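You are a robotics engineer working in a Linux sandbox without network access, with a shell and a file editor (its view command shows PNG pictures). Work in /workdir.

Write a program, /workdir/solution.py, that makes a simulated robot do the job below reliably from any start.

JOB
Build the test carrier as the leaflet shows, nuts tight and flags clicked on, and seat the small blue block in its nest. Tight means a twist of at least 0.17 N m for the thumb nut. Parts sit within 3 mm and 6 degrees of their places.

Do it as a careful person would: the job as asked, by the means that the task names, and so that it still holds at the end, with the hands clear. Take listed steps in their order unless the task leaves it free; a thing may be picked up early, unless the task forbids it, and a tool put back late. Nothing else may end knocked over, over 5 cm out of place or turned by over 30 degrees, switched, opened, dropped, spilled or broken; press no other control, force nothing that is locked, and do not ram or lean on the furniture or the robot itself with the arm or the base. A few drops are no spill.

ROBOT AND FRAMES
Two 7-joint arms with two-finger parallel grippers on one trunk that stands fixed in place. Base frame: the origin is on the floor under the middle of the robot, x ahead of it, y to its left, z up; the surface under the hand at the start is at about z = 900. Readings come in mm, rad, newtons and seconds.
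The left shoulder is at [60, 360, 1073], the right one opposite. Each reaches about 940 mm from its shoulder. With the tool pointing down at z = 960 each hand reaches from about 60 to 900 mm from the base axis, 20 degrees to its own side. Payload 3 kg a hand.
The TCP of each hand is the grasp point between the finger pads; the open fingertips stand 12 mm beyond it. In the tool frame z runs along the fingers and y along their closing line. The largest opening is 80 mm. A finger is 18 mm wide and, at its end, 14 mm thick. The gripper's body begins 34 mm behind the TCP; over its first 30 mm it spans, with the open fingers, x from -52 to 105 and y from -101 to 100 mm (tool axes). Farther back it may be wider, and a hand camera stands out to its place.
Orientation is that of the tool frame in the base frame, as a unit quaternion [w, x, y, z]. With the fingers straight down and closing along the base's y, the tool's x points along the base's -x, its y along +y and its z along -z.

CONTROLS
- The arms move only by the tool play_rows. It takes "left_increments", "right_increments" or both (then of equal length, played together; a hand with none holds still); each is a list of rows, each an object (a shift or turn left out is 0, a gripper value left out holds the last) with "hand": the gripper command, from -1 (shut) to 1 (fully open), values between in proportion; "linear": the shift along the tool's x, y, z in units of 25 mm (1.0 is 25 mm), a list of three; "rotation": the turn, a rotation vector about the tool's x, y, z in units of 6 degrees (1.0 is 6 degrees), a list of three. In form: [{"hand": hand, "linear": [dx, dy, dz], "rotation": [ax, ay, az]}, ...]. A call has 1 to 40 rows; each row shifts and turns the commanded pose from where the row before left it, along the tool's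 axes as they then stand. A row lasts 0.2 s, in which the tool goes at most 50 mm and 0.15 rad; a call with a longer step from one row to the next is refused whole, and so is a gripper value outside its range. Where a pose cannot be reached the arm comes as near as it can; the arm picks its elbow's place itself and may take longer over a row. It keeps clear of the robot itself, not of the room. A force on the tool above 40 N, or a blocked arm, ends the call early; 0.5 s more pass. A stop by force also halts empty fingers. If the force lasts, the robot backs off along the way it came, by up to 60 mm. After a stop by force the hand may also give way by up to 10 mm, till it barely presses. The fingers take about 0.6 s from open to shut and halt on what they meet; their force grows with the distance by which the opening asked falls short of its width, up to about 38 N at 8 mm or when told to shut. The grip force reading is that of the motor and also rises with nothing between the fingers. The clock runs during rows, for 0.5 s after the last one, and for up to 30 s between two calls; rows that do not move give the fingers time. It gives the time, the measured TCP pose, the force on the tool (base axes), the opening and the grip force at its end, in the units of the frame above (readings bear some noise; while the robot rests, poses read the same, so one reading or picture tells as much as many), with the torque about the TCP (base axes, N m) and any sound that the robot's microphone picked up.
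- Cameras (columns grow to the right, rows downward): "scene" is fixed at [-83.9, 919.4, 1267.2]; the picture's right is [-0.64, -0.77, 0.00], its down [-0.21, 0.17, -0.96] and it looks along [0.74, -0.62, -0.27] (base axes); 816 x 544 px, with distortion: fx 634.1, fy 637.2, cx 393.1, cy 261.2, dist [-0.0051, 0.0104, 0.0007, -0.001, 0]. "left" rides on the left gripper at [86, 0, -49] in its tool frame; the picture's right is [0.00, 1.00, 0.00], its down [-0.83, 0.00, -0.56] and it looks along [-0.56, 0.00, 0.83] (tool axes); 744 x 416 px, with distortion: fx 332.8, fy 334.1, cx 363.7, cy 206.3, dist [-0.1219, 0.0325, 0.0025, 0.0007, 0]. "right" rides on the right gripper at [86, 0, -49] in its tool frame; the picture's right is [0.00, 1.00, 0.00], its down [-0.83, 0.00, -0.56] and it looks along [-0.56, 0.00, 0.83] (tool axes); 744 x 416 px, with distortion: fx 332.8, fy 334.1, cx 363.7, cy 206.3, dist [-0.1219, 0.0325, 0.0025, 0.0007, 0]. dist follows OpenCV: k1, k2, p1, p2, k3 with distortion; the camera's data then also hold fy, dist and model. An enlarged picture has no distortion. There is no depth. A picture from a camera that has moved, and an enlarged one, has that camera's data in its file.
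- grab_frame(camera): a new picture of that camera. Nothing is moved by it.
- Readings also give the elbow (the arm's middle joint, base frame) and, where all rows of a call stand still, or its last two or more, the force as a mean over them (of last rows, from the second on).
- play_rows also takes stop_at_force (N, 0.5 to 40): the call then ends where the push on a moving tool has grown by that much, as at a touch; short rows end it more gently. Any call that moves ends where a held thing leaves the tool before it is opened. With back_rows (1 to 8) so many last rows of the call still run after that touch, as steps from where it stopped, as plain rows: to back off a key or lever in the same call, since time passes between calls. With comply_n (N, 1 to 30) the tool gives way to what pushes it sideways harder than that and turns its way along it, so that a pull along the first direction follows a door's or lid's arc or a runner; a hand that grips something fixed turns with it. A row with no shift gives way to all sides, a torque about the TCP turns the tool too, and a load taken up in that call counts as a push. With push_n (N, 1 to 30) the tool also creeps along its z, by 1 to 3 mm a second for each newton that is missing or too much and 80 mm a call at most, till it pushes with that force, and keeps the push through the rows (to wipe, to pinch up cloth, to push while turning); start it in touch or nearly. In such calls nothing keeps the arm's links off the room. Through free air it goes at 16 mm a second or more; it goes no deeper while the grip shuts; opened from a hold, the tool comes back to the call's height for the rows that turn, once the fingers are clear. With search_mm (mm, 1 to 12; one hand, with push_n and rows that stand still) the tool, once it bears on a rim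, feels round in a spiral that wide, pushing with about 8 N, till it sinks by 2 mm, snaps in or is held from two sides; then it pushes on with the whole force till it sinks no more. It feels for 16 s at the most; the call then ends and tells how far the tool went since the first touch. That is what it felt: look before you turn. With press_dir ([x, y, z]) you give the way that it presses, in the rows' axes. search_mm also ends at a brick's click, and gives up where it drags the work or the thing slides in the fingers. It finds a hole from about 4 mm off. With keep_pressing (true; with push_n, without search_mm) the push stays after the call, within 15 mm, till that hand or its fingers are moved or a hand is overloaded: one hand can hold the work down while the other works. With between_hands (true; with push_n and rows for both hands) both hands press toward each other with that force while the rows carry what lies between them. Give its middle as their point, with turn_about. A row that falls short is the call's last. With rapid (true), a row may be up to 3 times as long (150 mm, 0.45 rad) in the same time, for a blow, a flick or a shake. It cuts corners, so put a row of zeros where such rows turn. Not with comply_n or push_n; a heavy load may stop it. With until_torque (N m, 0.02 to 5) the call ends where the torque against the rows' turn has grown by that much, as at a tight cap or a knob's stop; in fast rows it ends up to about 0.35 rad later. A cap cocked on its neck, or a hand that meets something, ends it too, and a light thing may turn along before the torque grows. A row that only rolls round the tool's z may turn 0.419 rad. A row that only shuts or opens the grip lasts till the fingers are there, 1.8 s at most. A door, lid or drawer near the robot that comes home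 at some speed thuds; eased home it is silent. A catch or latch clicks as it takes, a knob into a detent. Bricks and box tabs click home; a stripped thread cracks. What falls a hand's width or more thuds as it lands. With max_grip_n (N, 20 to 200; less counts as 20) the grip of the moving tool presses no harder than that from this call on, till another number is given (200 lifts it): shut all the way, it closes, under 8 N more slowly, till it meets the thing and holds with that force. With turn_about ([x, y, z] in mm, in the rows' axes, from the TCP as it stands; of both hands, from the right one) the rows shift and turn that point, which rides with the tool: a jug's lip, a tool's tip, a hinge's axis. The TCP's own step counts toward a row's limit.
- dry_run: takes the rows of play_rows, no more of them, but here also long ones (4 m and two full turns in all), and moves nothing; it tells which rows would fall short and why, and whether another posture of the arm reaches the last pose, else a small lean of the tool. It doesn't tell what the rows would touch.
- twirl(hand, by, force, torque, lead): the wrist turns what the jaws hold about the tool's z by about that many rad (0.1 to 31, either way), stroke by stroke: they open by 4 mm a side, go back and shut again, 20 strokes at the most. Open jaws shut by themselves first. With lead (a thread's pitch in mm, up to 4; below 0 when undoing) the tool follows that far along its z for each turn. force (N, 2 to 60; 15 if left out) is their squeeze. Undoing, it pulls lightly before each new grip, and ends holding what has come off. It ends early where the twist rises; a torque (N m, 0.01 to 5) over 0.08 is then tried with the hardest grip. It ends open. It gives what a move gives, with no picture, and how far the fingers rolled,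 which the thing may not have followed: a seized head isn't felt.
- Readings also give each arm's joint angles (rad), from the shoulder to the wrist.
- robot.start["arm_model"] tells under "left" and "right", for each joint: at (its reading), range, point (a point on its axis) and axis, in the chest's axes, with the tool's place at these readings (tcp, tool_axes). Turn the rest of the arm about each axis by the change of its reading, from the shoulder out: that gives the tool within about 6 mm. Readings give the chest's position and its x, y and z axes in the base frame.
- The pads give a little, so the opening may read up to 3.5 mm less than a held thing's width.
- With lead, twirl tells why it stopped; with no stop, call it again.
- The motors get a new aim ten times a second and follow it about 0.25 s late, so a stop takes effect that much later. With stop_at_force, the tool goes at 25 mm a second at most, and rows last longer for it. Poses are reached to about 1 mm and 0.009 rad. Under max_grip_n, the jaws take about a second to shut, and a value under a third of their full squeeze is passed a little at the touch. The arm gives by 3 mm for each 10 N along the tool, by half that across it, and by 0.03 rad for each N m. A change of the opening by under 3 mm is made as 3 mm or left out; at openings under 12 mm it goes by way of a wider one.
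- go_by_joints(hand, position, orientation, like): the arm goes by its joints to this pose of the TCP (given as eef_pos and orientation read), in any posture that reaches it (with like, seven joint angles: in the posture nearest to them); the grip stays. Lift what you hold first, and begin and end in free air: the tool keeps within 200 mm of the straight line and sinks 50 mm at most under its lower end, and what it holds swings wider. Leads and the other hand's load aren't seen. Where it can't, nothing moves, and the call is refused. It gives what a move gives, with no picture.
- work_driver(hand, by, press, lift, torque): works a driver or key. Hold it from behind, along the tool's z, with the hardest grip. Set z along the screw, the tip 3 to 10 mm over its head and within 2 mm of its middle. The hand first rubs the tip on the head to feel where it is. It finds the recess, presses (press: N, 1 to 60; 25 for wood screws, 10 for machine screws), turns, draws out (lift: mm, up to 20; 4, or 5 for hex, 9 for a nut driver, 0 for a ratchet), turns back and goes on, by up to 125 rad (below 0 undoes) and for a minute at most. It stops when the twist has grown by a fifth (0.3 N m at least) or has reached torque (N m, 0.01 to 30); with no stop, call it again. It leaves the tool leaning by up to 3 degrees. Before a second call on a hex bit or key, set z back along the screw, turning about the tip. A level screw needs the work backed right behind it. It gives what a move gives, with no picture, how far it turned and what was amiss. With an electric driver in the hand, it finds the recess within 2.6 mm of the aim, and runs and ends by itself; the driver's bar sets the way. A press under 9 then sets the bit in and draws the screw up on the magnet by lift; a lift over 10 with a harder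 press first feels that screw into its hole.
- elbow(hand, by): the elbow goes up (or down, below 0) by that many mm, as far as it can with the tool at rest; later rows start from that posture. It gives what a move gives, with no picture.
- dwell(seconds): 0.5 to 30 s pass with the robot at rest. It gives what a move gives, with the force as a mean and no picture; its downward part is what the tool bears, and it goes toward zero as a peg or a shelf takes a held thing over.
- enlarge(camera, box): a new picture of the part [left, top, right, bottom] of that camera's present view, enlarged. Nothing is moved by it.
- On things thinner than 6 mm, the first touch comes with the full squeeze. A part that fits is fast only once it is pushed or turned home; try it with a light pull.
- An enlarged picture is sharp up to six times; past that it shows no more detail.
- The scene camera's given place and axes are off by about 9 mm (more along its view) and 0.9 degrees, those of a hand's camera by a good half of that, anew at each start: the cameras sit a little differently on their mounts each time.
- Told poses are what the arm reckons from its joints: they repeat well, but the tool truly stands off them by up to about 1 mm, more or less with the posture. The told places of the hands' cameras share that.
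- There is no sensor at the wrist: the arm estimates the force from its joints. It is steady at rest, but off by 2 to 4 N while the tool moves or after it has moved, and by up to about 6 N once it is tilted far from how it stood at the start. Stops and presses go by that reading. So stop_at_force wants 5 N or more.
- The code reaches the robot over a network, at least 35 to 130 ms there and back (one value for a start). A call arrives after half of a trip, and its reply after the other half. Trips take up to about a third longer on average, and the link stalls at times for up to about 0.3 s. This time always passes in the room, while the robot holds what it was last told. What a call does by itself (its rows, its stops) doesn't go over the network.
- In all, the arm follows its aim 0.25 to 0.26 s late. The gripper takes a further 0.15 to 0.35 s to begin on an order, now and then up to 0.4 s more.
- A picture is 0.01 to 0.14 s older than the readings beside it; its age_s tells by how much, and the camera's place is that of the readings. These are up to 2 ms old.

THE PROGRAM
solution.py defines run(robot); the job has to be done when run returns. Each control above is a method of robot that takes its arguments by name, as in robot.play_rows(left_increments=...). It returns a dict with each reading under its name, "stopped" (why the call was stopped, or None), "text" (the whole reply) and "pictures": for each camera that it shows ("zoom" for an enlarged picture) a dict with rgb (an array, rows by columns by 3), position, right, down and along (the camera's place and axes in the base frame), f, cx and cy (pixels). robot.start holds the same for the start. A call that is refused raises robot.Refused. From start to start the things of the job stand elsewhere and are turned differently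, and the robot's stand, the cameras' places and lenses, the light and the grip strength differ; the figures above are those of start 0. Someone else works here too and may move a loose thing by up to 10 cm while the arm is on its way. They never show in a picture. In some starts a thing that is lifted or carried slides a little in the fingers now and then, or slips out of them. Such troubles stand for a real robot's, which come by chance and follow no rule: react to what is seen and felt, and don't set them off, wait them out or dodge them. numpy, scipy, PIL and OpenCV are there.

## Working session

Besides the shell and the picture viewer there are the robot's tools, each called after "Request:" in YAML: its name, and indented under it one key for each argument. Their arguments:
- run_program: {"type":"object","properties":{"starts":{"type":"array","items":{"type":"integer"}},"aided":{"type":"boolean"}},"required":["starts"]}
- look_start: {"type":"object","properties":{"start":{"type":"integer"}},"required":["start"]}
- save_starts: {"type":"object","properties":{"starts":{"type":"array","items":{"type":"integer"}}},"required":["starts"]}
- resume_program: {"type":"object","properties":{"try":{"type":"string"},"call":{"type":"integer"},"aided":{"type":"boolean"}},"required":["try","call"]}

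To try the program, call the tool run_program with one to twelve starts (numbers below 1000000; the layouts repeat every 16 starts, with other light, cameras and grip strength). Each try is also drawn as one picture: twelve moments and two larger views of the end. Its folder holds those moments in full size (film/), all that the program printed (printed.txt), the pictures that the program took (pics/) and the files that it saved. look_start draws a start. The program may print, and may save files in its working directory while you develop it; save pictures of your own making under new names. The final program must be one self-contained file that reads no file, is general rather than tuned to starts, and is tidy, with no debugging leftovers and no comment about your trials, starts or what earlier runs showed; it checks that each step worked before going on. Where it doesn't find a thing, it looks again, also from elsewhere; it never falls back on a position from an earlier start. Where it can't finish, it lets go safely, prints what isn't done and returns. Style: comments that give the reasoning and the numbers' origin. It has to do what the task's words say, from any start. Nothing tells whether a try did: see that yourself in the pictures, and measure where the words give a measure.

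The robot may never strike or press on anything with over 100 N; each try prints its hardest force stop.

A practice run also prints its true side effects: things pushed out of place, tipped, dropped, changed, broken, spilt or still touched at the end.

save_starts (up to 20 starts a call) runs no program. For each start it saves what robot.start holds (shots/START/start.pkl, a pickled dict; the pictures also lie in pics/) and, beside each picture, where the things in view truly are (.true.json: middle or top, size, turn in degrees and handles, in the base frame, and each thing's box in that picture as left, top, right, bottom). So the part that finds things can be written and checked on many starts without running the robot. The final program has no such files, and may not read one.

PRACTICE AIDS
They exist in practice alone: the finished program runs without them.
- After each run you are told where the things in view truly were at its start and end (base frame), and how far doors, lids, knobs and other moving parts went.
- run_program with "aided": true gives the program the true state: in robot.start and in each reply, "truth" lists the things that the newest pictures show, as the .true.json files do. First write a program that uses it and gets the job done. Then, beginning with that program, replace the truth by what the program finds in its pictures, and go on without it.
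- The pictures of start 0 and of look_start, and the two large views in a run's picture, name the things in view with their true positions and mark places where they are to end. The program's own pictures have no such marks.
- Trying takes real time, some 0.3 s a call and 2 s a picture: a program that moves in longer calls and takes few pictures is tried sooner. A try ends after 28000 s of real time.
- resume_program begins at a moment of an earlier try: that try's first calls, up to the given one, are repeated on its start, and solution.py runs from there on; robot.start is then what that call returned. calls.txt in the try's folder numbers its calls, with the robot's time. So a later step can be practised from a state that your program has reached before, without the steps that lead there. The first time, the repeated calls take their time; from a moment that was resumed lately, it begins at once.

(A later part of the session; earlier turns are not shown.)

```bash
cd /workdir; cat src/10_base.py src/20_shapes.py
```

```text
"""Builds the leaflet's test carrier on the belt jig and seats the blue block in its nest.

Every thing on the counter is known by its shape alone. The hand cameras survey the counter,
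and the shapes are found and fitted in their pictures. For each part the program then plans a
grasp that keeps the hand clear, looks again from close by, lifts the part, measures how it sits
in the fingers and where it has to go, lowers it by feel and checks the result in a new picture.

Lengths are in mm and angles in degrees, unless noted. A pose is a 4 x 4 matrix.
"""
import functools
import itertools
from typing import NamedTuple

import cv2
import numpy as np
from scipy.ndimage import gaussian_filter1d, maximum_filter
from scipy.spatial.transform import Rotation

COUNTER = 900.0   # height of the work surface


class Trouble(Exception):
    """A step has not worked; the text says what was seen or felt."""


# ------------------------------------------------------------------------------------ geometry

def shift(x=0.0, y=0.0, z=0.0):
    pose = np.eye(4)
    pose[:3, 3] = x, y, z
    return pose


def turn(axis, angle):
    i, j = {'x': (1, 2), 'y': (2, 0), 'z': (0, 1)}[axis]
    pose = np.eye(4)
    pose[i, i] = pose[j, j] = np.cos(np.radians(angle))
    pose[j, i] = np.sin(np.radians(angle))
    pose[i, j] = -pose[j, i]
    return pose


def twist(step):
    """The pose of a small shift (first three entries) and rotation vector (last three, rad)."""
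    pose = shift(*step[:3])
    pose[:3, :3] = Rotation.from_rotvec(step[3:]).as_matrix()
    return pose


def inverse(pose):
    back = np.eye(4)
    back[:3, :3] = pose[:3, :3].T
    back[:3, 3] = -pose[:3, 3] @ pose[:3, :3]
    return back


def apply(pose, points):
    return np.asarray(points, float) @ pose[:3, :3].T + pose[:3, 3]


def unit(vectors):
    return vectors / np.maximum(np.linalg.norm(vectors, axis=-1, keepdims=True), 1e-9)


def heading(vector):
    return np.degrees(np.arctan2(vector[1], vector[0]))


def wrap(angle, period=360):
    return (angle + period / 2) % period - period / 2


def raised(pose, height):
    return shift(z=height) @ pose


def apart(a, b):
    """Distance between two poses as seen from above."""
    return np.linalg.norm(a[:2, 3] - b[:2, 3])


class Solid:
    """A box or a cylinder (about its z), given by the pose of its middle and its half sizes."""

    def __init__(self, pose, half, is_round=False):
        self.pose, self.half, self.is_round = pose, np.array(half, float), is_round
        self.back = inverse(pose)
        reach = np.abs(pose[:3, :3]) @ self.half[:, None]
        self.bounds = pose[:3, 3:] - reach, pose[:3, 3:] + reach

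    def distance(self, points):
        """Distance of each point from the surface, negative inside."""
        local = np.abs(apply(self.back, points))
        if self.is_round:
            local = np.stack([np.hypot(local[:, 0], local[:, 1]), local[:, 2]], 1) - self.half[1:]
        else:
            local = local - self.half
        return np.linalg.norm(np.maximum(local, 0), axis=1) + np.minimum(local.max(1), 0)

    def lowest(self, pose):
        """Height of the lowest corner when the solid's owner is at this pose."""
        row = (pose @ self.pose)[2]
        return row[3] - np.abs(row[:3]) @ self.half

    def hides(self, points, eye, grow):
        """Which points the solid, grown by so much all round, hides from the eye."""
        start, half = apply(self.back, points), self.half + grow
        ray = apply(self.back, eye) - start + 1e-9
        low, high = (-half - start) / ray, (half - start) / ray
        enter, leave = np.minimum(low, high).max(1), np.maximum(low, high).min(1)
        if self.is_round:
            square = (ray[:, :2] ** 2).sum(1)
            middle = -(ray[:, :2] * start[:, :2]).sum(1) / square
            chord = middle ** 2 - ((start[:, :2] ** 2).sum(1) - half[0] ** 2) / square
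            chord = np.sqrt(np.maximum(chord, 0))
            enter, leave = np.maximum(enter, middle - chord), np.minimum(leave, middle + chord)
        return np.maximum(enter, 0) < np.minimum(leave, 1)

    def surface(self, step):
        """Points all over the surface, about a step apart."""
        ticks = [np.linspace(-h, h, int(np.ceil(2 * h / step)) + 1) for h in self.half]
        grid = np.stack(np.meshgrid(*ticks), -1).reshape(-1, 3)
        grid = grid[(np.abs(grid) >= self.half - 1e-6).any(1)]
        if self.is_round:
            grid[:, :2] = unit(grid[:, :2]) * np.abs(grid[:, :2]).max(1, keepdims=True)
        return apply(self.pose, grid)


def box(x, y, z, frame=np.eye(4)):
    """A box between the given pairs of limits."""
    limits = np.array([x, y, z], float)
    return Solid(frame @ shift(*limits.mean(1)), np.ptp(limits, axis=1) / 2)


def cylinder(radius, z, x=0.0, y=0.0):
    return Solid(shift(x, y, np.mean(z)), (radius, radius, np.ptp(z) / 2), True)


# -------------------------------------------------------------------------------------- shapes
# Sizes were measured in close-up pictures of the parts. A shape's origin is the middle of its
# underside. An edge is a table with a row for each point: place, direction and kind.

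STEP, DARK_LINE, FAR_SIDE = range(3)   # FAR_SIDE: a rounded rim, sharp only against what is behind


def line(start, end, count, kind=STEP):
    start, end = np.array(start, float), np.array(end, float)
    along = (np.arange(count)[:, None] + 0.5) / count
    return np.c_[start + along * (end - start), np.tile(unit(end - start), (count, 1)),
                 np.full(count, kind)]


def circle(radius, z, count, x=0.0, y=0.0, kind=STEP):
    angle = 2 * np.pi * (np.arange(count) + 0.5) / count
    cos, sin, one = np.cos(angle), np.sin(angle), np.ones(count)
    return np.c_[x + radius * cos, y + radius * sin, z * one, -sin, cos, 0 * one, kind * one]


def rectangle(half_x, half_y, z, step):
    corners = [(half_x, half_y, z), (-half_x, half_y, z), (-half_x, -half_y, z), (half_x, -half_y, z)]
    return np.vstack([line(a, b, max(3, round(np.linalg.norm(np.subtract(a, b)) / step)))
                      for a, b in zip(corners, corners[1:] + corners[:1])])


class Shape:
    """solids: what takes up room and hides things. edges: what shows in a picture.
    columns: upright cylinders (radius, z, x, y), whose outline depends on the eye.
    period: the turn about z that brings the shape back onto itself, 0 for a round one."""

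    def __init__(self, name, solids, edges, columns=(), period=0, paint=None, clear=False, step=3):
        self.name, self.solids, self.edges = name, solids, np.vstack(edges)
        self.columns, self.period, self.paint, self.clear = columns, period, paint, clear
        self.points = np.vstack([s.surface(step) for s in solids])
        self.radius = np.linalg.norm(self.points[:, :2], axis=1).max()
        self.height = self.points[:, 2].max()

    def hides(self, points, eye, grow):
        hidden = np.zeros(len(points), bool)
        for solid in () if self.clear else self.solids:
            hidden |= solid.hides(points, eye, grow)
        return hidden

    def seen_from(self, eye):
        """The edge points that an eye at this place (in the shape's frame) can see."""
        edges = [self.edges]
        for radius, z, x, y in self.columns:
            towards = eye[:2] - (x, y)
            spread = np.arccos(min(1.0, radius / np.linalg.norm(towards)))
            for angle in np.arctan2(towards[1], towards[0]) + np.array([spread, -spread]):
                foot = x + radius * np.cos(angle), y + radius * np.sin(angle)
                edges.append(line((*foot, z[0]), (*foot, z[1]), 7))
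        edges = np.vstack(edges)
        facing = ((eye - edges[:, :3])[:, :2] * np.c_[edges[:, 4], -edges[:, 3]]).sum(1) > 0
        edges = edges[~(facing & (edges[:, 6] == FAR_SIDE))]
        # Edge points lie in the middle of their chamfers, a little inside the solids.
        ray = unit(eye - edges[:, :3])
        return edges[~self.hides(edges[:, :3] + 1.5 * ray, eye, -0.6)]


SIDES = (1, -1)
STUD = 40.0        # the jig's studs and the puck's holes and pins lie this far off the middle
BELT = 23.0        # height of the pattern on the jig's belt
DECK = 24.0        # height of the belt's top, on which the carrier is built
STUD_TOP = 71.0
REST = 13.0        # bracket and washers wait on rests of this height

JIG = Shape(
    'jig',
    [box((-75, 75), (-50, 50), (0, DECK))] + [cylinder(3, (DECK, STUD_TOP), s * STUD) for s in SIDES],
    # The belt is a tan field of 13 slats between two side strips, with dark gaps.
    [line((x, -20, BELT), (x, 20, BELT), 5, DARK_LINE) for x in (np.arange(12) - 5.5) * 136 / 13]
    + [line((-62, s * 24.68, BELT), (62, s * 24.68, BELT), 14, DARK_LINE) for s in SIDES]
    + [rectangle(67.5, 34.36, BELT, 6)],
    period=180)

REST_BAR = Shape('bracket rest', [box((-50, 50), (-10, 10), (0, REST))], [rectangle(50, 10, REST, 6)],
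                 period=180)

RAIL = Shape('washer rail', [box((-42.5, 42.5), (-8, 8), (0, 4)), box((-42.5, 42.5), (-3.5, 3.5), (4, REST))],
             [rectangle(42.5, 8, 3, 4)], period=180, paint='black')

BRACKET = Shape(
    'bracket', [box((-54, 54), (-14, 14), (0, 5))],
    [rectangle(53.8, 13.8, 4.8, 4)] + [circle(3.6, 5, 12, s * STUD) for s in SIDES], period=180)

SPACER = Shape(
    'spacer', [cylinder(9, (0, 16))],
    [circle(8.7, 15.7, 28), circle(8.7, 0.3, 28), circle(3.9, 15.7, 12)], [(9, (1, 15), 0, 0)],
    paint='black')

PUCK = Shape(
    'puck',
    [cylinder(50, (0, 8))] + [cylinder(3, (8, 20), 0, s * STUD) for s in SIDES]
    + [box((-27.3, 27.3), (24, 27.3), (8, 24), turn('z', a)) for a in (0, 90, 180, 270)],
    [circle(49.8, 7.8, 56), rectangle(27.3, 27.3, 24, 4), rectangle(24.8, 24.8, 24, 4)]
    + [circle(3.6, 8, 12, s * STUD) for s in SIDES],
    [(3, (9, 19), 0, s * STUD) for s in SIDES], period=180)

WASHER = Shape('washer', [cylinder(9, (0, 3))], [circle(8.8, 2.8, 32), circle(8.8, 0.2, 32), circle(3.7, 2.8, 16)])

NUT = Shape(
    'thumb nut', [cylinder(7.5, (0, 14)), cylinder(12.3, (14, 27))],
    [circle(12, 26.8, 36), circle(12, 14.3, 36), circle(7.2, 0.3, 20), circle(3.8, 26.8, 12)],
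    [(12.3, (15, 26), 0, 0), (7.5, (1, 13), 0, 0)], paint='brass')

FLAG = Shape(
    'flag', [cylinder(7.5, (0, 24.4)), cylinder(6.6, (24.4, 25.6))],
    [circle(6.7, 25.2, 28, kind=FAR_SIDE), circle(7.3, 0.2, 28)], [(7.5, (1, 23), 0, 0)], paint='orange')

BLOCK = Shape(
    'block', [box((-22.5, 22.5), (-22.5, 22.5), (0, 45))],
    [rectangle(22.2, 22.2, 44.7, 4), rectangle(22.2, 22.2, 0.3, 6)]
    + [line((x, y, 2), (x, y, 43), 6) for x in (-22.2, 22.2) for y in (-22.2, 22.2)],
    period=90, paint='blue')

# The bar's things that stand higher than the hand's body does when it grasps a part.
CUP = Shape('cup', [cylinder(41, (0, 75))], [circle(40.5, 75, 60)], clear=True, step=4)
MEASURE = Shape('spirit measure', [cylinder(22, (0, 88))], [circle(21.5, 88, 40)])


def leaflet():
    """A board of 420 x 300 that leans back at 62 degrees on a prop, printed with a grid."""
    face = shift(y=-94) @ turn('x', 62)
    marks = [line((-200, v, 0), (200, v, 0), 40, DARK_LINE) for v in (8.5, 97.2, 185.5)]
    marks += [line((u, 100, 0), (u, 272, 0), 14, DARK_LINE) for u in (-201, -100.5, 0, 100.5, 201)]
    marks += [line((s * 210, 10, 0), (s * 210, 295, 0), 30) for s in SIDES]
    marks = np.vstack(marks)
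    marks[:, :3], marks[:, 3:6] = apply(face, marks[:, :3]), marks[:, 3:6] @ face[:3, :3].T
    solids = [box((-210, 210), (0, 300), (-4, 0), face), box((-128, 128), (0, 90), (0, 150))]
    return Shape('leaflet', solids, [marks], step=6)


LEAFLET = leaflet()


@functools.cache
def fingers(opening):
    """The fingers in the tool frame: a pad 18 wide and 14 thick, on a shank that flares outward."""
    solids, edges = [], []
    for s in SIDES:
        face = s * opening / 2
        solids += [box((-8.7, 8.7), (face, face + s * 14), (-5, 12)),
                   box((-10.5, 10.5), (face + s * 8, face + s * 21), (-15, -5)),
                   box((-10.5, 10.5), (face + s * 12, face + s * 27), (-34, -15))]
        # Three borders of the black pad: its rounded tip, its far corner and its seam with the shank.
        # They run so that the pad is on their left as the camera sees them.
        for start, end in (((7.83, 1.5, 11 - s / 10), (7.83, 8, 11 - s / 10)), ((-8.5, 7, -4.94), (-8.5, 1, -4.94)),
                           ((8.45, 9.4, 9), (8.45, 9.4, -4))):
            edges.append(line(*[(x, face + s * y, z) for x, y, z in (start, end)[::s]], 12))
    return Shape('fingers', solids, edges)


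class Thing:
    """A shape at a place: in the base frame, or in the frame of the thing that it sits on."""

    def __init__(self, shape, pose, on=None):
        self.shape, self.local, self.on = shape, pose, on

    @property
    def pose(self):
        return self.local if self.on is None else self.on.pose @ self.local

    def put(self, pose, on=None):
        self.local, self.on = pose if on is None else inverse(on.pose) @ pose, on

    def carriers(self):
        """The thing itself and all that it moves with."""
        return [self] + (self.on.carriers() if self.on else [])

    def points(self):
        return apply(self.pose, self.shape.points)

    def overlaps(self, other):
        """Whether a good part of the thing would be inside the other one."""
        if apart(self.pose, other.pose) > self.shape.radius + other.shape.radius:
            return False
        points = apply(inverse(other.pose), self.points())
        return np.mean(np.min([solid.distance(points) for solid in other.shape.solids], 0) < -1.5) > 0.05
```

```bash
cd /workdir; cat src/30_vision.py
```

```text
# -------------------------------------------------------------------------------------- seeing

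def nominal_mount():
    """A hand camera's pose in the tool frame as the robot's description gives it."""
    mount = shift(86, 0, -49)
    mount[:3, :3] = unit(np.array([[0, 1, 0], [-0.83, 0, -0.56], [-0.56, 0, 0.83]])).T
    return mount


class View:
    """An undistorted picture from a hand camera, with the tool's pose when it was taken."""

    def __init__(self, picture, tool, camera, opening):
        self.tool, self.camera = tool, camera
        self.fingers = Thing(fingers(round(opening, 1)), tool)
        self.lens = np.array([[picture['f'], 0, picture['cx']], [0, picture['f'], picture['cy']], [0, 0, 1]])
        self.image = cv2.GaussianBlur(picture['rgb'].astype(np.float32), (0, 0), 0.8) + 12   # never black

    @property
    def pose(self):
        return self.tool @ self.camera.local

    def project(self, points):
        """Pixels and depths of points of the base frame."""
        local = apply(inverse(self.pose), points) @ self.lens.T
        return local[:, :2] / np.maximum(local[:, 2:], 1e-3), local[:, 2]

    def rays(self, pixels):
        return np.c_[pixels, np.ones(len(pixels))] @ np.linalg.inv(self.lens).T @ self.pose[:3, :3].T

    def hidden(self, points, things, grow):
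        hidden = np.zeros(len(points), bool)
        for thing in things:
            back = inverse(thing.pose)
            hidden |= thing.shape.hides(apply(back, points), apply(back, self.pose[:3, 3]), grow)
        return hidden

    def visible_edges(self, thing, others):
        """Places, directions and kinds of those edge points of a thing that this picture shows."""
        pose = thing.pose
        edges = thing.shape.seen_from(apply(inverse(pose), self.pose[:3, 3]))
        points, along = apply(pose, edges[:, :3]), edges[:, 3:6] @ pose[:3, :3].T
        pixels, depth = self.project(points)
        shown = (depth > 20) & (pixels > 4).all(1) & (pixels < np.array(self.image.shape[1::-1]) - 5).all(1)
        shown &= np.linalg.norm(np.cross(unit(points - self.pose[:3, 3]), along), axis=1) > 0.25
        lifted = points + 2 * unit(self.pose[:3, 3] - points)   # clear of what the thing stands on
        shown &= ~self.hidden(lifted, [t for t in (self.fingers, *others) if t is not thing], 0.7)
        return points[shown], along[shown], edges[shown, 6]

    def sample(self, pixels):
        pixels = pixels.astype(np.float32)
        return cv2.remap(self.image, pixels[..., 0], pixels[..., 1], cv2.INTER_LINEAR,
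                         borderMode=cv2.BORDER_REPLICATE)

    def trace(self, points, along, kinds, reach):
        """Looks across each expected edge point, up to reach mm either way, for the real edge.
        Gives the normal of the plane through the eye and that edge, the size of a pixel there,
        and whether there is an edge at all."""
        pixels, depth = self.project(points)
        ahead = unit(self.project(points + 0.1 * along)[0] - pixels)
        across = np.c_[ahead[:, 1], -ahead[:, 0]]
        size = depth / self.lens[0, 0]
        span = max(2.5, reach / np.median(size))
        offsets = np.arange(-int(span) - 4, int(span) + 4.1, 0.5)
        spots = pixels[:, None] + across[:, None] * offsets[:, None]
        profile = np.mean([self.sample(spots + k * ahead[:, None]) for k in range(-2, 3)], 0)
        profile /= profile.mean((1, 2), keepdims=True)   # contrast counts, not the light's strength
        step = np.linalg.norm(np.gradient(profile, 0.5, axis=1), axis=2) / np.sqrt(3)
        width = max(1.5, 0.8 / np.median(size))
        ridge = gaussian_filter1d(profile.mean(2), width, axis=1, order=2) * 2 * width
        response = np.where((kinds == DARK_LINE)[:, None], ridge, step)
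        peaks = (response == maximum_filter(response, (1, 3))) & (np.abs(offsets) <= span)
        # The root lets a faint edge where it is expected win over a bold one farther off.
        best = (np.sqrt(np.maximum(response, 0)) * np.exp(-(offsets / span) ** 2) * peaks).argmax(1)
        best, rows = np.clip(best, 1, len(offsets) - 2), np.arange(len(points))
        before, peak, after = (response[rows, best + k] for k in (-1, 0, 1))
        found = offsets[best] + 0.25 * (before - after) / np.minimum(before - 2 * peak + after, -1e-9)
        is_edge = peaks[rows, best] & (peak > 0.012)   # about three times the pictures' grain
        return unit(np.cross(self.rays(pixels + found[:, None] * across), along)), size, is_edge


def fit(sightings, freedom, reaches, others=()):
    """Moves things and cameras till the things' edges lie on those in the pictures.

    sightings: pairs of a view and a thing in it. freedom: for each thing or camera that may move,
    how far it may be off along and about its own x, y and z. reaches: how far edges are looked
    for, in one round after another. Gives the share of the edge points that match in the end."""
    loose = list(freedom)
    spread = np.concatenate([np.r_[freedom[t][:3], np.radians(freedom[t][3:])] for t in loose]) + 1e-6
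    moved = np.zeros(len(spread))
    for reach in (*reaches, reaches[-1]):
        misses, slopes, sizes, expected = [], [], [], 0
        for view, thing in sightings:
            points, along, kinds = view.visible_edges(thing, others)
            if len(points) < 6:
                continue
            expected += len(points)
            normals, size, is_edge = view.trace(points, along, kinds, reach)
            points, normals = points[is_edge], normals[is_edge]
            slope = np.zeros((len(points), len(loose), 6))
            for mover, pose, sign in [(t, t.pose, 1) for t in thing.carriers()] + [(view.camera, view.pose, -1)]:
                if mover in freedom:
                    own = normals @ pose[:3, :3]
                    slope[:, loose.index(mover)] = sign * np.c_[own, np.cross(apply(inverse(pose), points), own)]
            misses.append(((points - view.pose[:3, 3]) * normals).sum(1))
            slopes.append(slope.reshape(len(points), len(spread)))
            sizes.append(size[is_edge])
        if expected < 12:
            return 0.0
        miss, slope = np.concatenate(misses), np.vstack(slopes)
        noise = np.hypot(0.15, 0.35 * np.concatenate(sizes))   # the shape's own error and the picture's
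        step = np.zeros(len(spread))
        for tolerance in (reach, reach / 2, reach / 4, reach / 8):
            weight = 1 / (1 + ((miss + slope @ step) / np.maximum(1.5 * noise, tolerance)) ** 2) ** 2
            weight /= 4 * noise ** 2   # neighbouring points err alike: about four count as one
            step = -np.linalg.solve((slope.T * weight) @ slope + np.diag(spread ** -2),
                                    (slope.T * weight) @ miss + moved / spread ** 2)
        moved += step
        for mover, change in zip(loose, step.reshape(-1, 6)):
            mover.local = mover.local @ twist(change)
    return np.sum(np.abs(miss + slope @ step) < 2.5 * noise) / expected


def settle(thing, views, others, reach=4.0):
    """Slides a thing that rests on something level into the place where the views show it."""
    frame = Thing(None, shift(*thing.pose[:3, 3]))
    thing.put(thing.pose, frame)
    freedom = {frame: (reach, reach, 0, 0, 0, 4)}
    match = fit([(view, thing) for view in views], freedom, (reach, reach * 0.6, reach * 0.35), others)
    thing.put(thing.pose)
    return match


def find_fingers(views):
    """Corrects a camera's place on its mount by where it sees the hand's own fingers."""
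    view = views[0]
    brightest = cv2.GaussianBlur(np.max([v.image.mean(2) for v in views], 0), (0, 0), 1.5)
    edges = view.fingers.shape.edges
    mount = view.camera.local
    inward = 1.2 * unit(np.cross(edges[:, :3] - mount[:3, 3], edges[:, 3:6]))
    errors = np.stack(np.meshgrid(*[np.arange(-15, 15.1, 1.25)] * 3), -1).reshape(-1, 1, 3)   # 3 sigma of the mount
    shades = []
    for side in SIDES:
        local = (apply(inverse(mount), edges[:, :3] + side * inward) - errors) @ view.lens.T
        pixels = (local[..., :2] / local[..., 2:]).astype(np.float32)
        shades.append(np.log(cv2.remap(brightest, pixels[..., 0], pixels[..., 1], cv2.INTER_LINEAR,
                                       borderMode=cv2.BORDER_REPLICATE)))
    view.camera.local = mount @ shift(*errors[np.clip(shades[1] - shades[0], -0.5, 0.5).mean(1).argmax(), 0])
    return fit([(v, v.fingers) for v in views], {view.camera: (3, 3, 3, 0.3, 0.3, 0.3)}, (2, 1, 0.6))


class Overhead:
    """Several views laid over one another as seen from straight above. For a chosen height, what
    lies at that height falls on the same spot in all of them, and everything else is smeared."""
    CELL = 2   # mm

    def __init__(self, views, x, y, others):
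        self.views, self.others, self.layers = views, others, {}
        self.corner = np.array([x[0], y[0]])
        self.size = int((x[1] - x[0]) / self.CELL), int((y[1] - y[0]) / self.CELL)
        self.cells = np.stack(np.meshgrid(*map(np.arange, self.size)), -1) * self.CELL + self.corner
        self.sources = [self.source(view) for view in views]

    def source(self, view):
        """The picture's logarithm, balanced to the pale counter, and where it shows the counter."""
        height, width = view.image.shape[:2]
        pixels = np.stack(np.meshgrid(np.arange(2, width, 4), np.arange(2, height, 4)), -1)
        rays, eye = view.rays(pixels.reshape(-1, 2)), view.pose[:3, 3]
        floor = eye + rays * (COUNTER + 10 - eye[2]) / np.minimum(rays[:, 2:], -1e-3)
        free = ~view.hidden(floor, [view.fingers], 3) & ~view.hidden(floor, self.others, 1)
        free = cv2.resize(free.reshape(pixels.shape[:2]).astype(np.float32), (width, height))
        image = np.log(view.image)
        flat = image[::4, ::4].reshape(-1, 3)
        return image - np.median(flat[flat.sum(1) > np.median(flat.sum(1))], 0), free

    def layer(self, z):
        """At height z: the edges (their doubled direction as a complex number, so that light on
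        dark counts like dark on light), the mean colour, and how many views show each cell."""
        if z not in self.layers:
            edges, colour, count = 0, 0, 0
            fine = (self.size[0] * self.CELL, self.size[1] * self.CELL)
            first = self.corner - (self.CELL - 1) / 2
            for view, (image, free) in zip(self.views, self.sources):
                plane = view.lens @ (inverse(view.pose) @ shift(*first, z))[:3, [0, 1, 3]]
                flags = cv2.INTER_LINEAR | cv2.WARP_INVERSE_MAP
                flat = cv2.warpPerspective(image, plane, fine, flags=flags, borderMode=cv2.BORDER_REPLICATE)
                shown = self.coarse(cv2.warpPerspective(free, plane, fine, flags=flags)) > 0.99
                dx, dy = (cv2.Sobel(flat, -1, *order, scale=1 / 8) for order in ((1, 0), (0, 1)))
                xx, yy, xy = (self.coarse(product).mean(2) for product in (dx * dx, dy * dy, dx * dy))
                # A step of 1.5 % per mm counts half: less is grain or a soft shadow.
                edges = edges + shown * (yy - xx - 2j * xy) / (xx + yy + 0.015 ** 2)
                colour = colour + shown[..., None] * self.coarse(flat)
                count = count + shown
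            self.layers[z] = edges / np.maximum(count, 1), colour / np.maximum(count, 1)[..., None], count
        return self.layers[z]

    def coarse(self, image):
        return cv2.resize(image, self.size, interpolation=cv2.INTER_AREA)

    def gather(self, image, points, weights):
        """For each cell, the weighted sum of the image at these offsets from it."""
        reach = int(np.abs(points).max() / self.CELL) + 2
        kernel = np.zeros((2 * reach + 1,) * 2, np.float32)
        column, row = (points / self.CELL + reach).T
        for up, right in itertools.product((0, 1), repeat=2):
            share = np.abs(1 - up - row % 1) * np.abs(1 - right - column % 1)
            np.add.at(kernel, (row.astype(int) + up, column.astype(int) + right), weights * share)
        return cv2.filter2D(image.astype(np.float32), -1, kernel, borderType=cv2.BORDER_CONSTANT)

    def edge_score(self, shape, stance):
        """How well the shape's level edges, as seen from above, match at each cell: up to 1."""
        edges = shape.seen_from(apply(inverse(stance), (0.1, 0.1, 1e5)))
        points, along = apply(stance, edges[:, :3]), edges[:, 3:6] @ stance[:3, :3].T
        level = np.abs(along[:, 2]) < 0.01
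        points, doubled = points[level], (along[level, 0] + 1j * along[level, 1]) ** 2
        heights, score = np.round(points[:, 2]), 0
        for z in np.unique(heights):
            field, here = self.layer(z)[0], heights == z
            score = score + self.gather(field.real, points[here, :2], doubled[here].real)
            score = score + self.gather(field.imag, points[here, :2], doubled[here].imag)
        return score / len(points)

    def paint_score(self, shape, stance):
        """How much more of the shape's colour there is in its place than round about: up to 1."""
        points = apply(stance, shape.points)
        red, green, blue = np.moveaxis(self.layer(np.round(points[:, 2].mean()))[1], -1, 0)
        paint = np.clip(PAINTS[shape.paint](red - green, green - blue, (red + green + blue) / 3), 0, 1)
        inner = points[:, :2] * 0.7
        outer = points[:, :2] + unit(points[:, :2]) * (8 + shape.height / 2)
        outer = outer[shape.solids[0].distance(apply(inverse(stance), np.c_[outer, points[:, 2]])) > 6]
        return self.gather(paint, inner, 1 / len(inner)) - self.gather(paint, outer, 1 / len(outer))

    def candidates(self, shape, stance, yaws=None):
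        """Poses of a shape that stands like stance, the likeliest first, each with its score."""
        if yaws is None:   # steps that move the shape's far points by less than two cells
            yaws = np.arange(0, shape.period, min(10, 200 / shape.radius)) if shape.period else [0]
        best, best_yaw = np.full(self.size[::-1], -9.0), np.zeros(self.size[::-1])
        for yaw in yaws:
            turned = turn('z', yaw) @ stance
            score = self.edge_score(shape, turned)
            if shape.paint:
                score = (score + self.paint_score(shape, turned)) / 2
            best_yaw[score > best] = yaw
            best = np.maximum(best, score)
        rows, columns = np.nonzero((best == maximum_filter(best, 9)) & (best > 0.25))
        order = np.argsort(-best[rows, columns])
        for cell in zip(rows[order], columns[order]):
            yield shift(*self.cells[cell]) @ turn('z', best_yaw[cell]) @ stance, best[cell]

    def find(self, shape, count, known, stances=None, yaws=None, least=1.15):
        """Up to count things of this shape that stand in none of the known things. Each is judged
        by its score and the share of its edges that match; real parts get 1.3 to 1.8 in all."""
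        found = []
        for stance in stances or [shift(z=COUNTER)]:
            guesses = ((Thing(shape, pose), score) for pose, score in self.candidates(shape, stance, yaws))
            free = (guess for guess in guesses if not any(guess[0].overlaps(t) for t in known))
            for thing, score in itertools.islice(free, count + 2):
                reach = max(4.0, shape.radius / 30)
                found.append((score + settle(thing, self.views, known, reach), thing))
        things = []
        for worth, thing in sorted(found, key=lambda entry: -entry[0]):
            if worth >= least and not any(thing.overlaps(t) or apart(thing.pose, t.pose) < 10 for t in things):
                things.append(thing)
        return things[:count]


# How surely a colour is a part's, from the logarithms of red over green, green over blue and the
# brightness, all against the counter's. The limits lie midway between the parts' colours.
PAINTS = {
    'orange': lambda rg, gb, light: np.minimum((rg - 0.25) / 0.15, (gb - 0.2) / 0.2),
    'brass': lambda rg, gb, light: np.minimum((0.4 - rg) / 0.1, (gb - 0.2) / 0.25),
    'blue': lambda rg, gb, light: (-rg - 0.35) / 0.25,
    'black': lambda rg, gb, light: np.minimum((-light - 0.4) / 0.4, (0.45 - np.hypot(rg, gb)) / 0.2),
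}
```

```bash
cd /workdir; cat src/40_arm.py src/50_plan.py
```

```text
# ---------------------------------------------------------------------------------------- arms

DOWN = turn('y', 180)   # the tool with its fingers straight down and its camera towards -x
FULL_FRAME = (0, 0, 744, 416)
BETWEEN_FINGERS = (204, 236, 524, 416)

# What stands out from the fingers, in the tool frame, measured in pictures of the hand.
HAND = [box((-19, 19), (-102, 102), (-64, -34)), box((-24, 24), (-102, 102), (-100, -64)),   # body
        box((-53, -24), (-17, 17), (-85, -47)),     # plug
        box((73, 111), (-16, 16), (-86, -48)),      # camera
        box((24, 80), (-10, 10), (-100, -68)),      # its stalk
        box((-24, 24), (-100, 92), (-165, -100)),   # lead and guide handle
        cylinder(45, (-260, -100))]                 # last link
# The links' lengths follow from the arm model's joint points.
UPPER_ARM, FOREARM, WRIST_ASIDE, WRIST_BEHIND = 326.6, 392.8, 88.0, 207.0
LINK_RADIUS, BULGE = 55.0, 75.0   # the forearm bulges to its left at the wrist
LONGEST_STRETCH = UPPER_ARM + FOREARM - 4   # just short of the straight arm
SCANT = -2.0    # the least room that will do: it leaves the hand 2 mm
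PLENTY = 22.0   # more room than this makes no difference


class Cloud:
    """Points all over some things, to measure room against. For work around one place, low
    points far from it are left out: no part of the arm comes down there."""

    def __init__(self, things, place=None):
        points = np.vstack([np.zeros((0, 3))] + [thing.points() for thing in things])
        if place is not None:
            points = points[4 * (points[:, 2] - COUNTER) > np.hypot(*(points[:, :2] - place[:2, 3]).T) - 125]
        self.points = points[np.argsort(points[:, 2])].T.astype(np.float32, order='C')

    def above(self, z):
        return self.points[:, np.searchsorted(self.points[2], np.float32(z - PLENTY)):]

    def gap(self, solids, pose):
        """How near the solids of something at this pose come to a point or to the counter."""
        lowest, back = min(solid.lowest(pose) for solid in solids), inverse(pose).astype(np.float32)
        least = min(PLENTY, lowest - COUNTER)
        points = back[:3, :3] @ self.above(lowest) + back[:3, 3:]
        bounds = np.array([solid.bounds for solid in solids], np.float32) + np.float32([[[-PLENTY]], [[PLENTY]]])
        points = points[:, ((points > bounds[:, 0].min(0)) & (points < bounds[:, 1].max(0))).all(0)]
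        for solid, (low, high) in zip(solids, bounds):
            near = points[:, ((points > low) & (points < high)).all(0)]
            if near.size:
                least = min(least, solid.distance(near.T).min())
        return least

    def link_gap(self, start, end):
        """The same for a link of the arm between two points."""
        points = self.above(min(start[2], end[2]) - LINK_RADIUS) - np.float32(start)[:, None]
        link = np.float32(end - start)
        aside = points - link[:, None] * np.clip(link @ points / (link @ link), 0, 1)
        return np.sqrt((aside * aside).sum(0).min(initial=1e6)) - LINK_RADIUS


class Arm(Thing):
    """One arm with its gripper and camera. As a thing it is the tool frame, which carries parts."""

    def __init__(self, robot, side, readings):
        self.robot, self.side, self.readings, self.on = robot, side, readings, None
        self.camera = Thing(None, nominal_mount())
        model = robot.start['arm_model'][side]
        self.shoulder = np.add(readings['chest position'], model['point'][0])
        self.outward = np.sign(self.shoulder[1])
        self.waiting = shift(340, 520 * self.outward, 1250) @ DOWN   # out of the other arm's way
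        # The last joint turns with the tool's yaw against the arm's own heading.
        limits = np.degrees(model['range'][6]) * np.sign(model['axis'][6][2])
        self.middle_roll, self.most_roll = limits.mean(), np.ptp(limits) / 2 - 14

    @property
    def local(self):
        w, *xyz = self.readings[self.side + '_orientation']
        pose = shift(*self.readings[self.side + '_eef_pos'])
        pose[:3, :3] = Rotation.from_quat([*xyz, w]).as_matrix()
        return pose

    @property
    def opening(self):
        return self.readings[self.side + '_width']

    # Poses are blended as place, roll, tilt and lean, so that the last joint stays in its range.

    def numbers(self, pose):
        axes = pose @ DOWN
        roll = wrap(heading(axes[:, 0]) - heading(pose[:3, 3] - self.shoulder) - self.middle_roll)
        return np.array([*pose[:3, 3], roll, np.degrees(np.arcsin(-axes[2, 0])), heading(axes[2, 2:0:-1])])

    def pose_of(self, numbers):
        yaw = numbers[3] + heading(numbers[:3] - self.shoulder) + self.middle_roll
        return shift(*numbers[:3]) @ turn('z', yaw) @ turn('y', numbers[4]) @ turn('x', numbers[5]) @ DOWN

    def between(self, start, end, step, angle):
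        """The poses after start up to end, at most a step and an angle apart."""
        first = self.numbers(start)
        way = self.numbers(end) - first
        swing = abs(heading(end[:3, 3] - self.shoulder) - heading(start[:3, 3] - self.shoulder) + way[3])
        count = int(max(np.linalg.norm(way[:3]) / step, np.hypot(swing, np.hypot(*way[4:])) / angle)) + 1
        return [self.pose_of(first + way * k / count) for k in range(1, count + 1)]

    def joints(self, tool):
        """Where the last joint and the wrist are for this tool pose."""
        axis = tool[:3, 2]
        last = tool[:3, 3] - WRIST_BEHIND * axis
        back = self.shoulder - last
        return last, last + WRIST_ASIDE * unit(back - (back @ axis) * axis)

    def stretch(self, tool):
        return np.linalg.norm(self.joints(tool)[1] - self.shoulder)

    def reserve(self, tool):
        """How far within the arm's reach a pose is; below 0 it is out of reach. More than 340 mm
        over the middle, the hand would meet the other arm where that one waits."""
        stretch = self.stretch(tool)
        return min(LONGEST_STRETCH - stretch, stretch - 290, tool[1, 3] * self.outward + 340,
                   self.most_roll - abs(self.numbers(tool)[3]))

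    def links(self, tool):
        """The ends of the wrist's and the forearm's links for this tool pose, with the elbow up."""
        last, wrist = self.joints(tool)
        stretch, ahead = self.stretch(tool), unit(wrist - self.shoulder)
        along = (stretch ** 2 + UPPER_ARM ** 2 - FOREARM ** 2) / (2 * stretch)
        aside = np.sqrt(max(0.0, UPPER_ARM ** 2 - along ** 2))
        elbow = self.shoulder + along * ahead + aside * unit((0, 0, 1) - ahead[2] * ahead)
        bulge = wrist + BULGE * unit(np.cross(ahead, tool[:3, 2]))
        return (last, wrist), (wrist, elbow), (bulge, (wrist + elbow) / 2)

    def room(self, tools, opening, cloud, hopeless=SCANT):
        """The least room that the arm has at any of these poses, beyond what the errors of seeing
        and moving need. The fingers' place is known best and they have to work close to things,
        so their millimetres count threefold. Once it is less than hopeless, no more is measured."""
        def rooms():
            yield from map(self.reserve, tools)
            for tool in tools:
                yield cloud.gap(HAND, tool) - 4
                yield 3 * (cloud.gap(fingers(round(opening)).solids, tool) - 1)
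                yield min(cloud.link_gap(*ends) for ends in self.links(tool)) - 6

        least = PLENTY
        for room in rooms():
            least = min(least, room)
            if least < hopeless:
                break
        return least

    def call(self, control, **arguments):
        reply = getattr(self.robot, control)(**arguments)
        self.readings.update(reply)
        return reply

    def play(self, rows, **options):
        """Plays rows, in as many calls as they need, and gives the last reply."""
        for first in range(0, len(rows), 40):
            reply = self.call('play_rows', **{self.side + '_increments': rows[first:first + 40]}, **options)
            if reply['stopped']:
                break
        return reply

    def move(self, *goals, speed=200, opening=None, stop_at=None):
        """Goes straight from goal to goal, at speed mm/s. With stop_at it ends at a push of so
        many newtons; without, it has to get there."""
        poses = [self.pose]
        for goal in goals:
            poses += self.between(poses[-1], goal, speed / 5, 7)
        rows = []
        for before, after in zip(poses, poses[1:]):
            step = inverse(before) @ after
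            rows.append({'linear': list(step[:3, 3] / 25),
                         'rotation': list(Rotation.from_matrix(step[:3, :3]).as_rotvec(degrees=True) / 6)})
        if opening is not None:
            rows[0]['hand'] = opening / 40 - 1
        if stop_at:
            return self.play(rows, stop_at_force=stop_at)
        reply = self.play(rows + [{}, {}])   # the arm lags: two still rows let it come to rest
        miss = np.linalg.norm(self.pose[:3, 3] - goals[-1][:3, 3])
        if reply['stopped'] or miss > 8:
            raise Trouble(f"the {self.side} hand stopped {miss:.0f} mm short ({reply['stopped']})")
        return reply

    def roll(self, angle, lead=0.0):
        """Turns the tool about its z, and follows a thread of this pitch."""
        count = int(abs(angle) / 23) + 1   # a row may roll by 24 degrees
        row = {'rotation': [0, 0, angle / count / 6], 'linear': [0, 0, lead * angle / 360 / count / 25]}
        reply = self.play([row] * count + [{}])
        if reply['stopped']:
            raise Trouble(f"the {self.side} wrist was stopped ({reply['stopped']})")

    def grip(self, opening):
        return self.play([{'hand': opening / 40 - 1}])

    def look(self, section=FULL_FRAME):
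        """A picture of this section of the camera's frame; enlarged ones come without distortion."""
        picture = self.robot.enlarge(camera=self.side, box=list(section))['pictures']['zoom']
        return View(picture, self.pose, self.camera, self.opening)


# ------------------------------------------------------------------------------------ planning

CARRY = COUNTER + 100      # a carried part's underside: over the bar's cups and the carrier's nuts
OVER_ALL = COUNTER + 340   # a hand this high clears the leaflet and the bottles
ALL_ROUND = tuple(range(0, 360, 15))
GRASP_PLAY, RELEASE_PLAY = 15, 9   # the fingers open this much wider than the part
AMPLE = 7.0                # room that leaves nothing to wish for
RELAY = 40.0               # the cost of setting a part down to grasp it anew


class Grip(NamedTuple):
    """How a part is held: the pads close on its width at height over its underside, with the
    line that lies depth beyond the TCP, at one of the offsets along the part's x. At a pinch
    they may grip spare mm higher, and askew by skew degrees, which turns the part as they close."""
    width: float
    height: float
    depth: float
    spare: float
    offsets: tuple = (0,)
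    skew: float = 8


# Parts are held by their tops, so that the fingertips stay over the nest's rim and the nuts when
# the part is home. The puck is held by its nest, off the middle so that the fingers miss its pins.
GRIPS = {
    BRACKET: Grip(28, 2.5, 8.5, 1.5, (0, 22, -22, 44, -44), 12),
    SPACER: Grip(18, 12, 8, 3),
    PUCK: Grip(54.6, 18.5, 6.5, 3, (17, -17)),
    WASHER: Grip(18, 1.5, 7.5, 1.5),
    NUT: Grip(25, 21.5, 6.5, 3),
    FLAG: Grip(15, 20.5, 6.5, 3),
    BLOCK: Grip(45, 39.5, 5, 4, (0, 13, -13), 28),
}


class Seat(NamedTuple):
    """Where a part goes: a pose on its base. It meets its stud, pin or nest at mouth mm over that
    pose, and may be let go at any of the heights in slides, to slide the rest of the way."""
    shape: Shape
    base: Thing
    local: np.ndarray
    mouth: float
    slides: tuple = (0,)

    @property
    def pose(self):
        return self.base.pose @ self.local


def effort(arm, tool):
    """What speaks against a pose: a nearly straight arm feels badly, and a long roll takes time."""
    roll = abs(arm.numbers(tool)[3] - arm.numbers(arm.pose)[3])
    return 0.2 * max(0.0, arm.stretch(tool) - 675) + 0.01 * roll


def squeeze(room):
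    """What speaks against a pose with so little room."""
    return 2.5 * max(0.0, AMPLE - room) + 10 * max(0.0, -room)


def cheapest(options, *further_costs):
    """Of options (cost, choice), the choice whose cost plus further costs is least, with that sum.
    The further costs are dear to work out, so choices that cannot win are passed over."""
    best, least = None, np.inf
    for total, choice in sorted(options, key=lambda option: option[0]):
        for further_cost in further_costs:
            if total < least:
                total += further_cost(choice)
        if total < least:
            best, least = choice, total
    return best, least


def plan_placing(arm, held, seat, cloud):
    """For a part that sits in the hand at pose held: by how much to turn it about its seat's axis
    and how far over the seat to let go (None if there is no way), and what that costs."""
    width, rise = GRIPS[seat.shape].width, CARRY - seat.pose[2, 3]
    tools = {yaw: seat.pose @ turn('z', yaw) @ inverse(held) for yaw in range(0, 360, seat.shape.period or 15)}

    def tightness(choice):
        way = [raised(tools[choice[0]], z) for z in (choice[1], (choice[1] + rise) / 2, rise)]
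        room = arm.room(way, width + RELEASE_PLAY, cloud)
        if room > SCANT:
            room = min(room, arm.room(way[:1], width - 1, cloud))
        return squeeze(room) if room > SCANT else np.inf

    costs = {yaw: effort(arm, raised(tool, rise)) for yaw, tool in tools.items()}
    return cheapest([(costs[yaw] + 0.4 * (slide - seat.slides[0]), (yaw, slide))
                     for yaw in tools for slide in seat.slides], tightness)


class Grasp:
    """A way to take a part. Its bends say how it departs from the plain grasp from straight above:
    offset along the part, skew, tilt about the closing line, lean across it, a shallower hold,
    a wider opening, and a step aside on the way up, as from under the leaflet."""
    COSTS = np.array([0.25, 0.8, 0.35, 1.2, 1.5, 0.3, 0.3])   # for each mm or degree of a bend
    STRIDES = np.array([8, 6, 8, 5, 2, 4, 25])                # telling changes of the bends

    def __init__(self, arm, part, yaw, bends):
        grip = GRIPS[part.shape]
        most = np.array([max(grip.offsets), grip.skew, 60, 14, grip.spare, 80 - GRASP_PLAY - grip.width, 60])
        least = np.array([*-most[:4], 0, -8, -most[6]])
        self.arm, self.part, self.yaw, self.bends = arm, part, yaw, np.clip(bends, least, most)
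        offset, skew, tilt, lean, shallow, wider, self.aside = self.bends
        self.opening = grip.width + GRASP_PLAY + wider
        tool = (part.pose @ turn('z', yaw) @ shift(offset, 0, grip.height + shallow) @ turn('z', skew)
                @ turn('y', tilt) @ turn('x', lean) @ DOWN @ shift(z=-grip.depth))
        # A thin part that lies on the counter itself is taken with the very tips.
        tips = min(pad.lowest(tool) for pad in fingers(round(self.opening)).solids)
        self.tool = raised(tool, max(0.0, COUNTER + 1.2 - tips))
        # The way up: first straight, till the fingertips are clear of the part's place.
        step, rise = self.aside * unit(self.tool[:2, 1]), CARRY - part.pose[2, 3]
        stops = [(0, 0), (0, 16), (0.5, 26), (1, 36)] if self.aside else [(0, 0)]
        self.lifts = [shift(*(share * step), z) for share, z in stops + [(1, 55), (1, rise)]]
        self.way = [lift @ self.tool for lift in self.lifts]
        is_round = np.array([0, not part.shape.period, 0, 0, 0, 0, 0])   # then skew is only yaw
        self.price = np.abs(self.bends) @ (self.COSTS * (1 - is_round)) + effort(arm, self.way[-1])
        self.room, self.cost = -np.inf, np.inf

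    def weigh(self, everything, others, hopeless=-15.0):
        """Works out the room and the cost among all things, and all others than the part."""
        self.room = self.arm.room(self.way, self.opening, everything, hopeless)
        if self.room >= hopeless:
            self.room = min(self.room, self.arm.room(self.way[:1], GRIPS[self.part.shape].width, others, hopeless))
            for lift in self.lifts[2:4] if self.aside else ():
                self.room = min(self.room, others.gap(self.part.shape.solids, lift @ self.part.pose) - 3)
        self.cost = self.price + squeeze(self.room)
        return self

    def improved(self, clouds, tries, chance):
        """The best grasp that so many small changes at random lead to."""
        best = self
        for _ in range(tries):
            change = chance.normal(size=7) * self.STRIDES * (chance.random(7) < 0.4) * chance.uniform(0.1, 1)
            bends = np.where(chance.random(7) < 0.1, 0, best.bends + change)   # some bends prove needless
            other, hopeless = Grasp(self.arm, self.part, self.yaw, bends), min(best.room, AMPLE) - 4
            if other.price < best.cost and other.weigh(*clouds, hopeless).cost < best.cost and other.room >= hopeless:
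                best = other
        return best


def clouds_for(part, things):
    return Cloud(things, part.pose), Cloud([thing for thing in things if thing is not part], part.pose)


def plan_grasp(arms, part, seat, things, failed=(), thorough=True):
    """The best grasp of a part, if it may be one that takes the part straight to its seat.
    Grasps like those that have failed are shunned. None if there is no room for any."""
    clouds, onward_costs = clouds_for(part, things), {}
    at_seat = seat and Cloud([thing for thing in things if thing is not part], seat.pose)

    def onward(grasp):
        kind = grasp.arm, grasp.yaw * bool(part.shape.period), *grasp.bends[:5].round()
        if seat and grasp.room > SCANT and kind not in onward_costs:
            held = inverse(grasp.tool) @ part.pose
            onward_costs[kind] = min(plan_placing(grasp.arm, held, seat, at_seat)[1], RELAY)
        return onward_costs.get(kind, 0.0) if grasp.room > SCANT else np.inf

    def handicap(grasp):   # changing arms takes time
        alike = [other.arm is grasp.arm and np.abs(other.tool - grasp.tool)[:3, :3].max() < 0.4 for other in failed]
        return 4 * (grasp.arm is not arms[0]) + 20 * sum(alike)

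    def seeds(lean, wider):
        return [Grasp(arm, part, yaw, (offset, 0, tilt, lean, 0, wider, 0)) for arm in arms
                for yaw in range(0, 360, part.shape.period or 15) for offset in GRIPS[part.shape].offsets
                for tilt in (0, 12, -12, 24, -24, 36, -36, 50)]

    pool = seeds(0, 0)
    best, _ = cheapest([(grasp.price + handicap(grasp), grasp) for grasp in pool],
                       lambda grasp: squeeze(grasp.weigh(*clouds).room), onward)
    if thorough and not (best and best.room > AMPLE - 2):
        # Where it is tight, many grasps are bent a little, and the more promising ones further.
        if not best:
            pool += [grasp.weigh(*clouds) for lean in (-10, 10) for grasp in seeds(lean, -7)]
        chance = np.random.default_rng(0)
        for count, tries in ((24, 20), (10, 40), (5, 80), (3, 150)):
            pool = sorted(pool, key=lambda grasp: grasp.cost + handicap(grasp))[:count]
            pool = [grasp.improved(clouds, tries, chance) for grasp in pool]
        best, _ = cheapest([(grasp.cost + handicap(grasp), grasp) for grasp in pool + [best] if grasp], onward)
    return best


def plan_route(arm, goal, things):
    """Poses that lead to the goal clear of everything: straight if that will do, else higher up
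    or by a place nearer the robot, where the hand does its turning."""
    cloud = Cloud([thing for thing in things if thing.on is not arm])
    loads = [thing for thing in things if thing.on is arm]
    start, opening = arm.pose, arm.opening if loads else 80

    def room(tool):
        gaps = [cloud.gap(load.shape.solids, tool @ load.local) for load in loads]
        return min([arm.room([tool], opening, cloud, -np.inf)] + gaps)

    first, last = arm.numbers(start), arm.numbers(goal)
    routes = [[goal]]
    for z in (max(first[2], last[2]), CARRY + 90, OVER_ALL):
        routes.append([raised(start, z - first[2]), raised(goal, z - last[2]), goal])
        for x, y in itertools.product((600, 480, 360), (-150, 0, 150, 300)):
            turning = [arm.pose_of(np.r_[x, y * arm.outward, z, ends[3:]]) for ends in (first, last)]
            routes += [turning + [goal], turning + [raised(goal, z - last[2]), goal],
                       [raised(start, z - first[2])] + turning + [goal]]
    routes.sort(key=lambda route: sum(np.linalg.norm((b - a)[:3, 3]) for a, b in zip([start] + route, route)))
    # Near its ends a route cannot have much more room than they have.
    ends = [(end[:3, 3], room(end) - 2) for end in (start, goal)]
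    for wanted in (12, 4):
        for route in routes:
            poses = (pose for a, b in zip([start] + route, route) for pose in arm.between(a, b, 15, 8))
            if all(room(pose) >= min(wanted, *(least + 0.05 * np.linalg.norm(pose[:3, 3] - place)
                                               for place, least in ends)) for pose in poses):
                return route
    raise Trouble(f'the {arm.side} hand has no clear way to {goal[:3, 3].round()}')


def plan_look(arm, point, height, things, avoid=()):
    """A tool pose at this height from which the camera looks at the point, as steeply as may be
    and not from the side of any of the poses to avoid; None if there is none."""
    options = []
    for yaw, tilt in itertools.product(ALL_ROUND, (20, 10, 0, -10, -20)):
        tool = shift(z=height) @ turn('z', yaw) @ turn('y', tilt) @ DOWN
        eye = tool @ arm.camera.local
        spot = eye[:3, 3] + eye[:3, 2] * (point[2] - eye[2, 3]) / eye[2, 2]
        tool = shift(*(point - spot)) @ tool
        if all(tool[:3, 1] @ other[:3, 1] < 0.5 for other in avoid):
            options.append((0.2 * (20 - tilt) + effort(arm, tool), tool))
    cloud = Cloud(things)
    return cheapest(options, lambda tool: 0.0 if arm.room([tool], 80, cloud) > 12 else np.inf)[0]
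```

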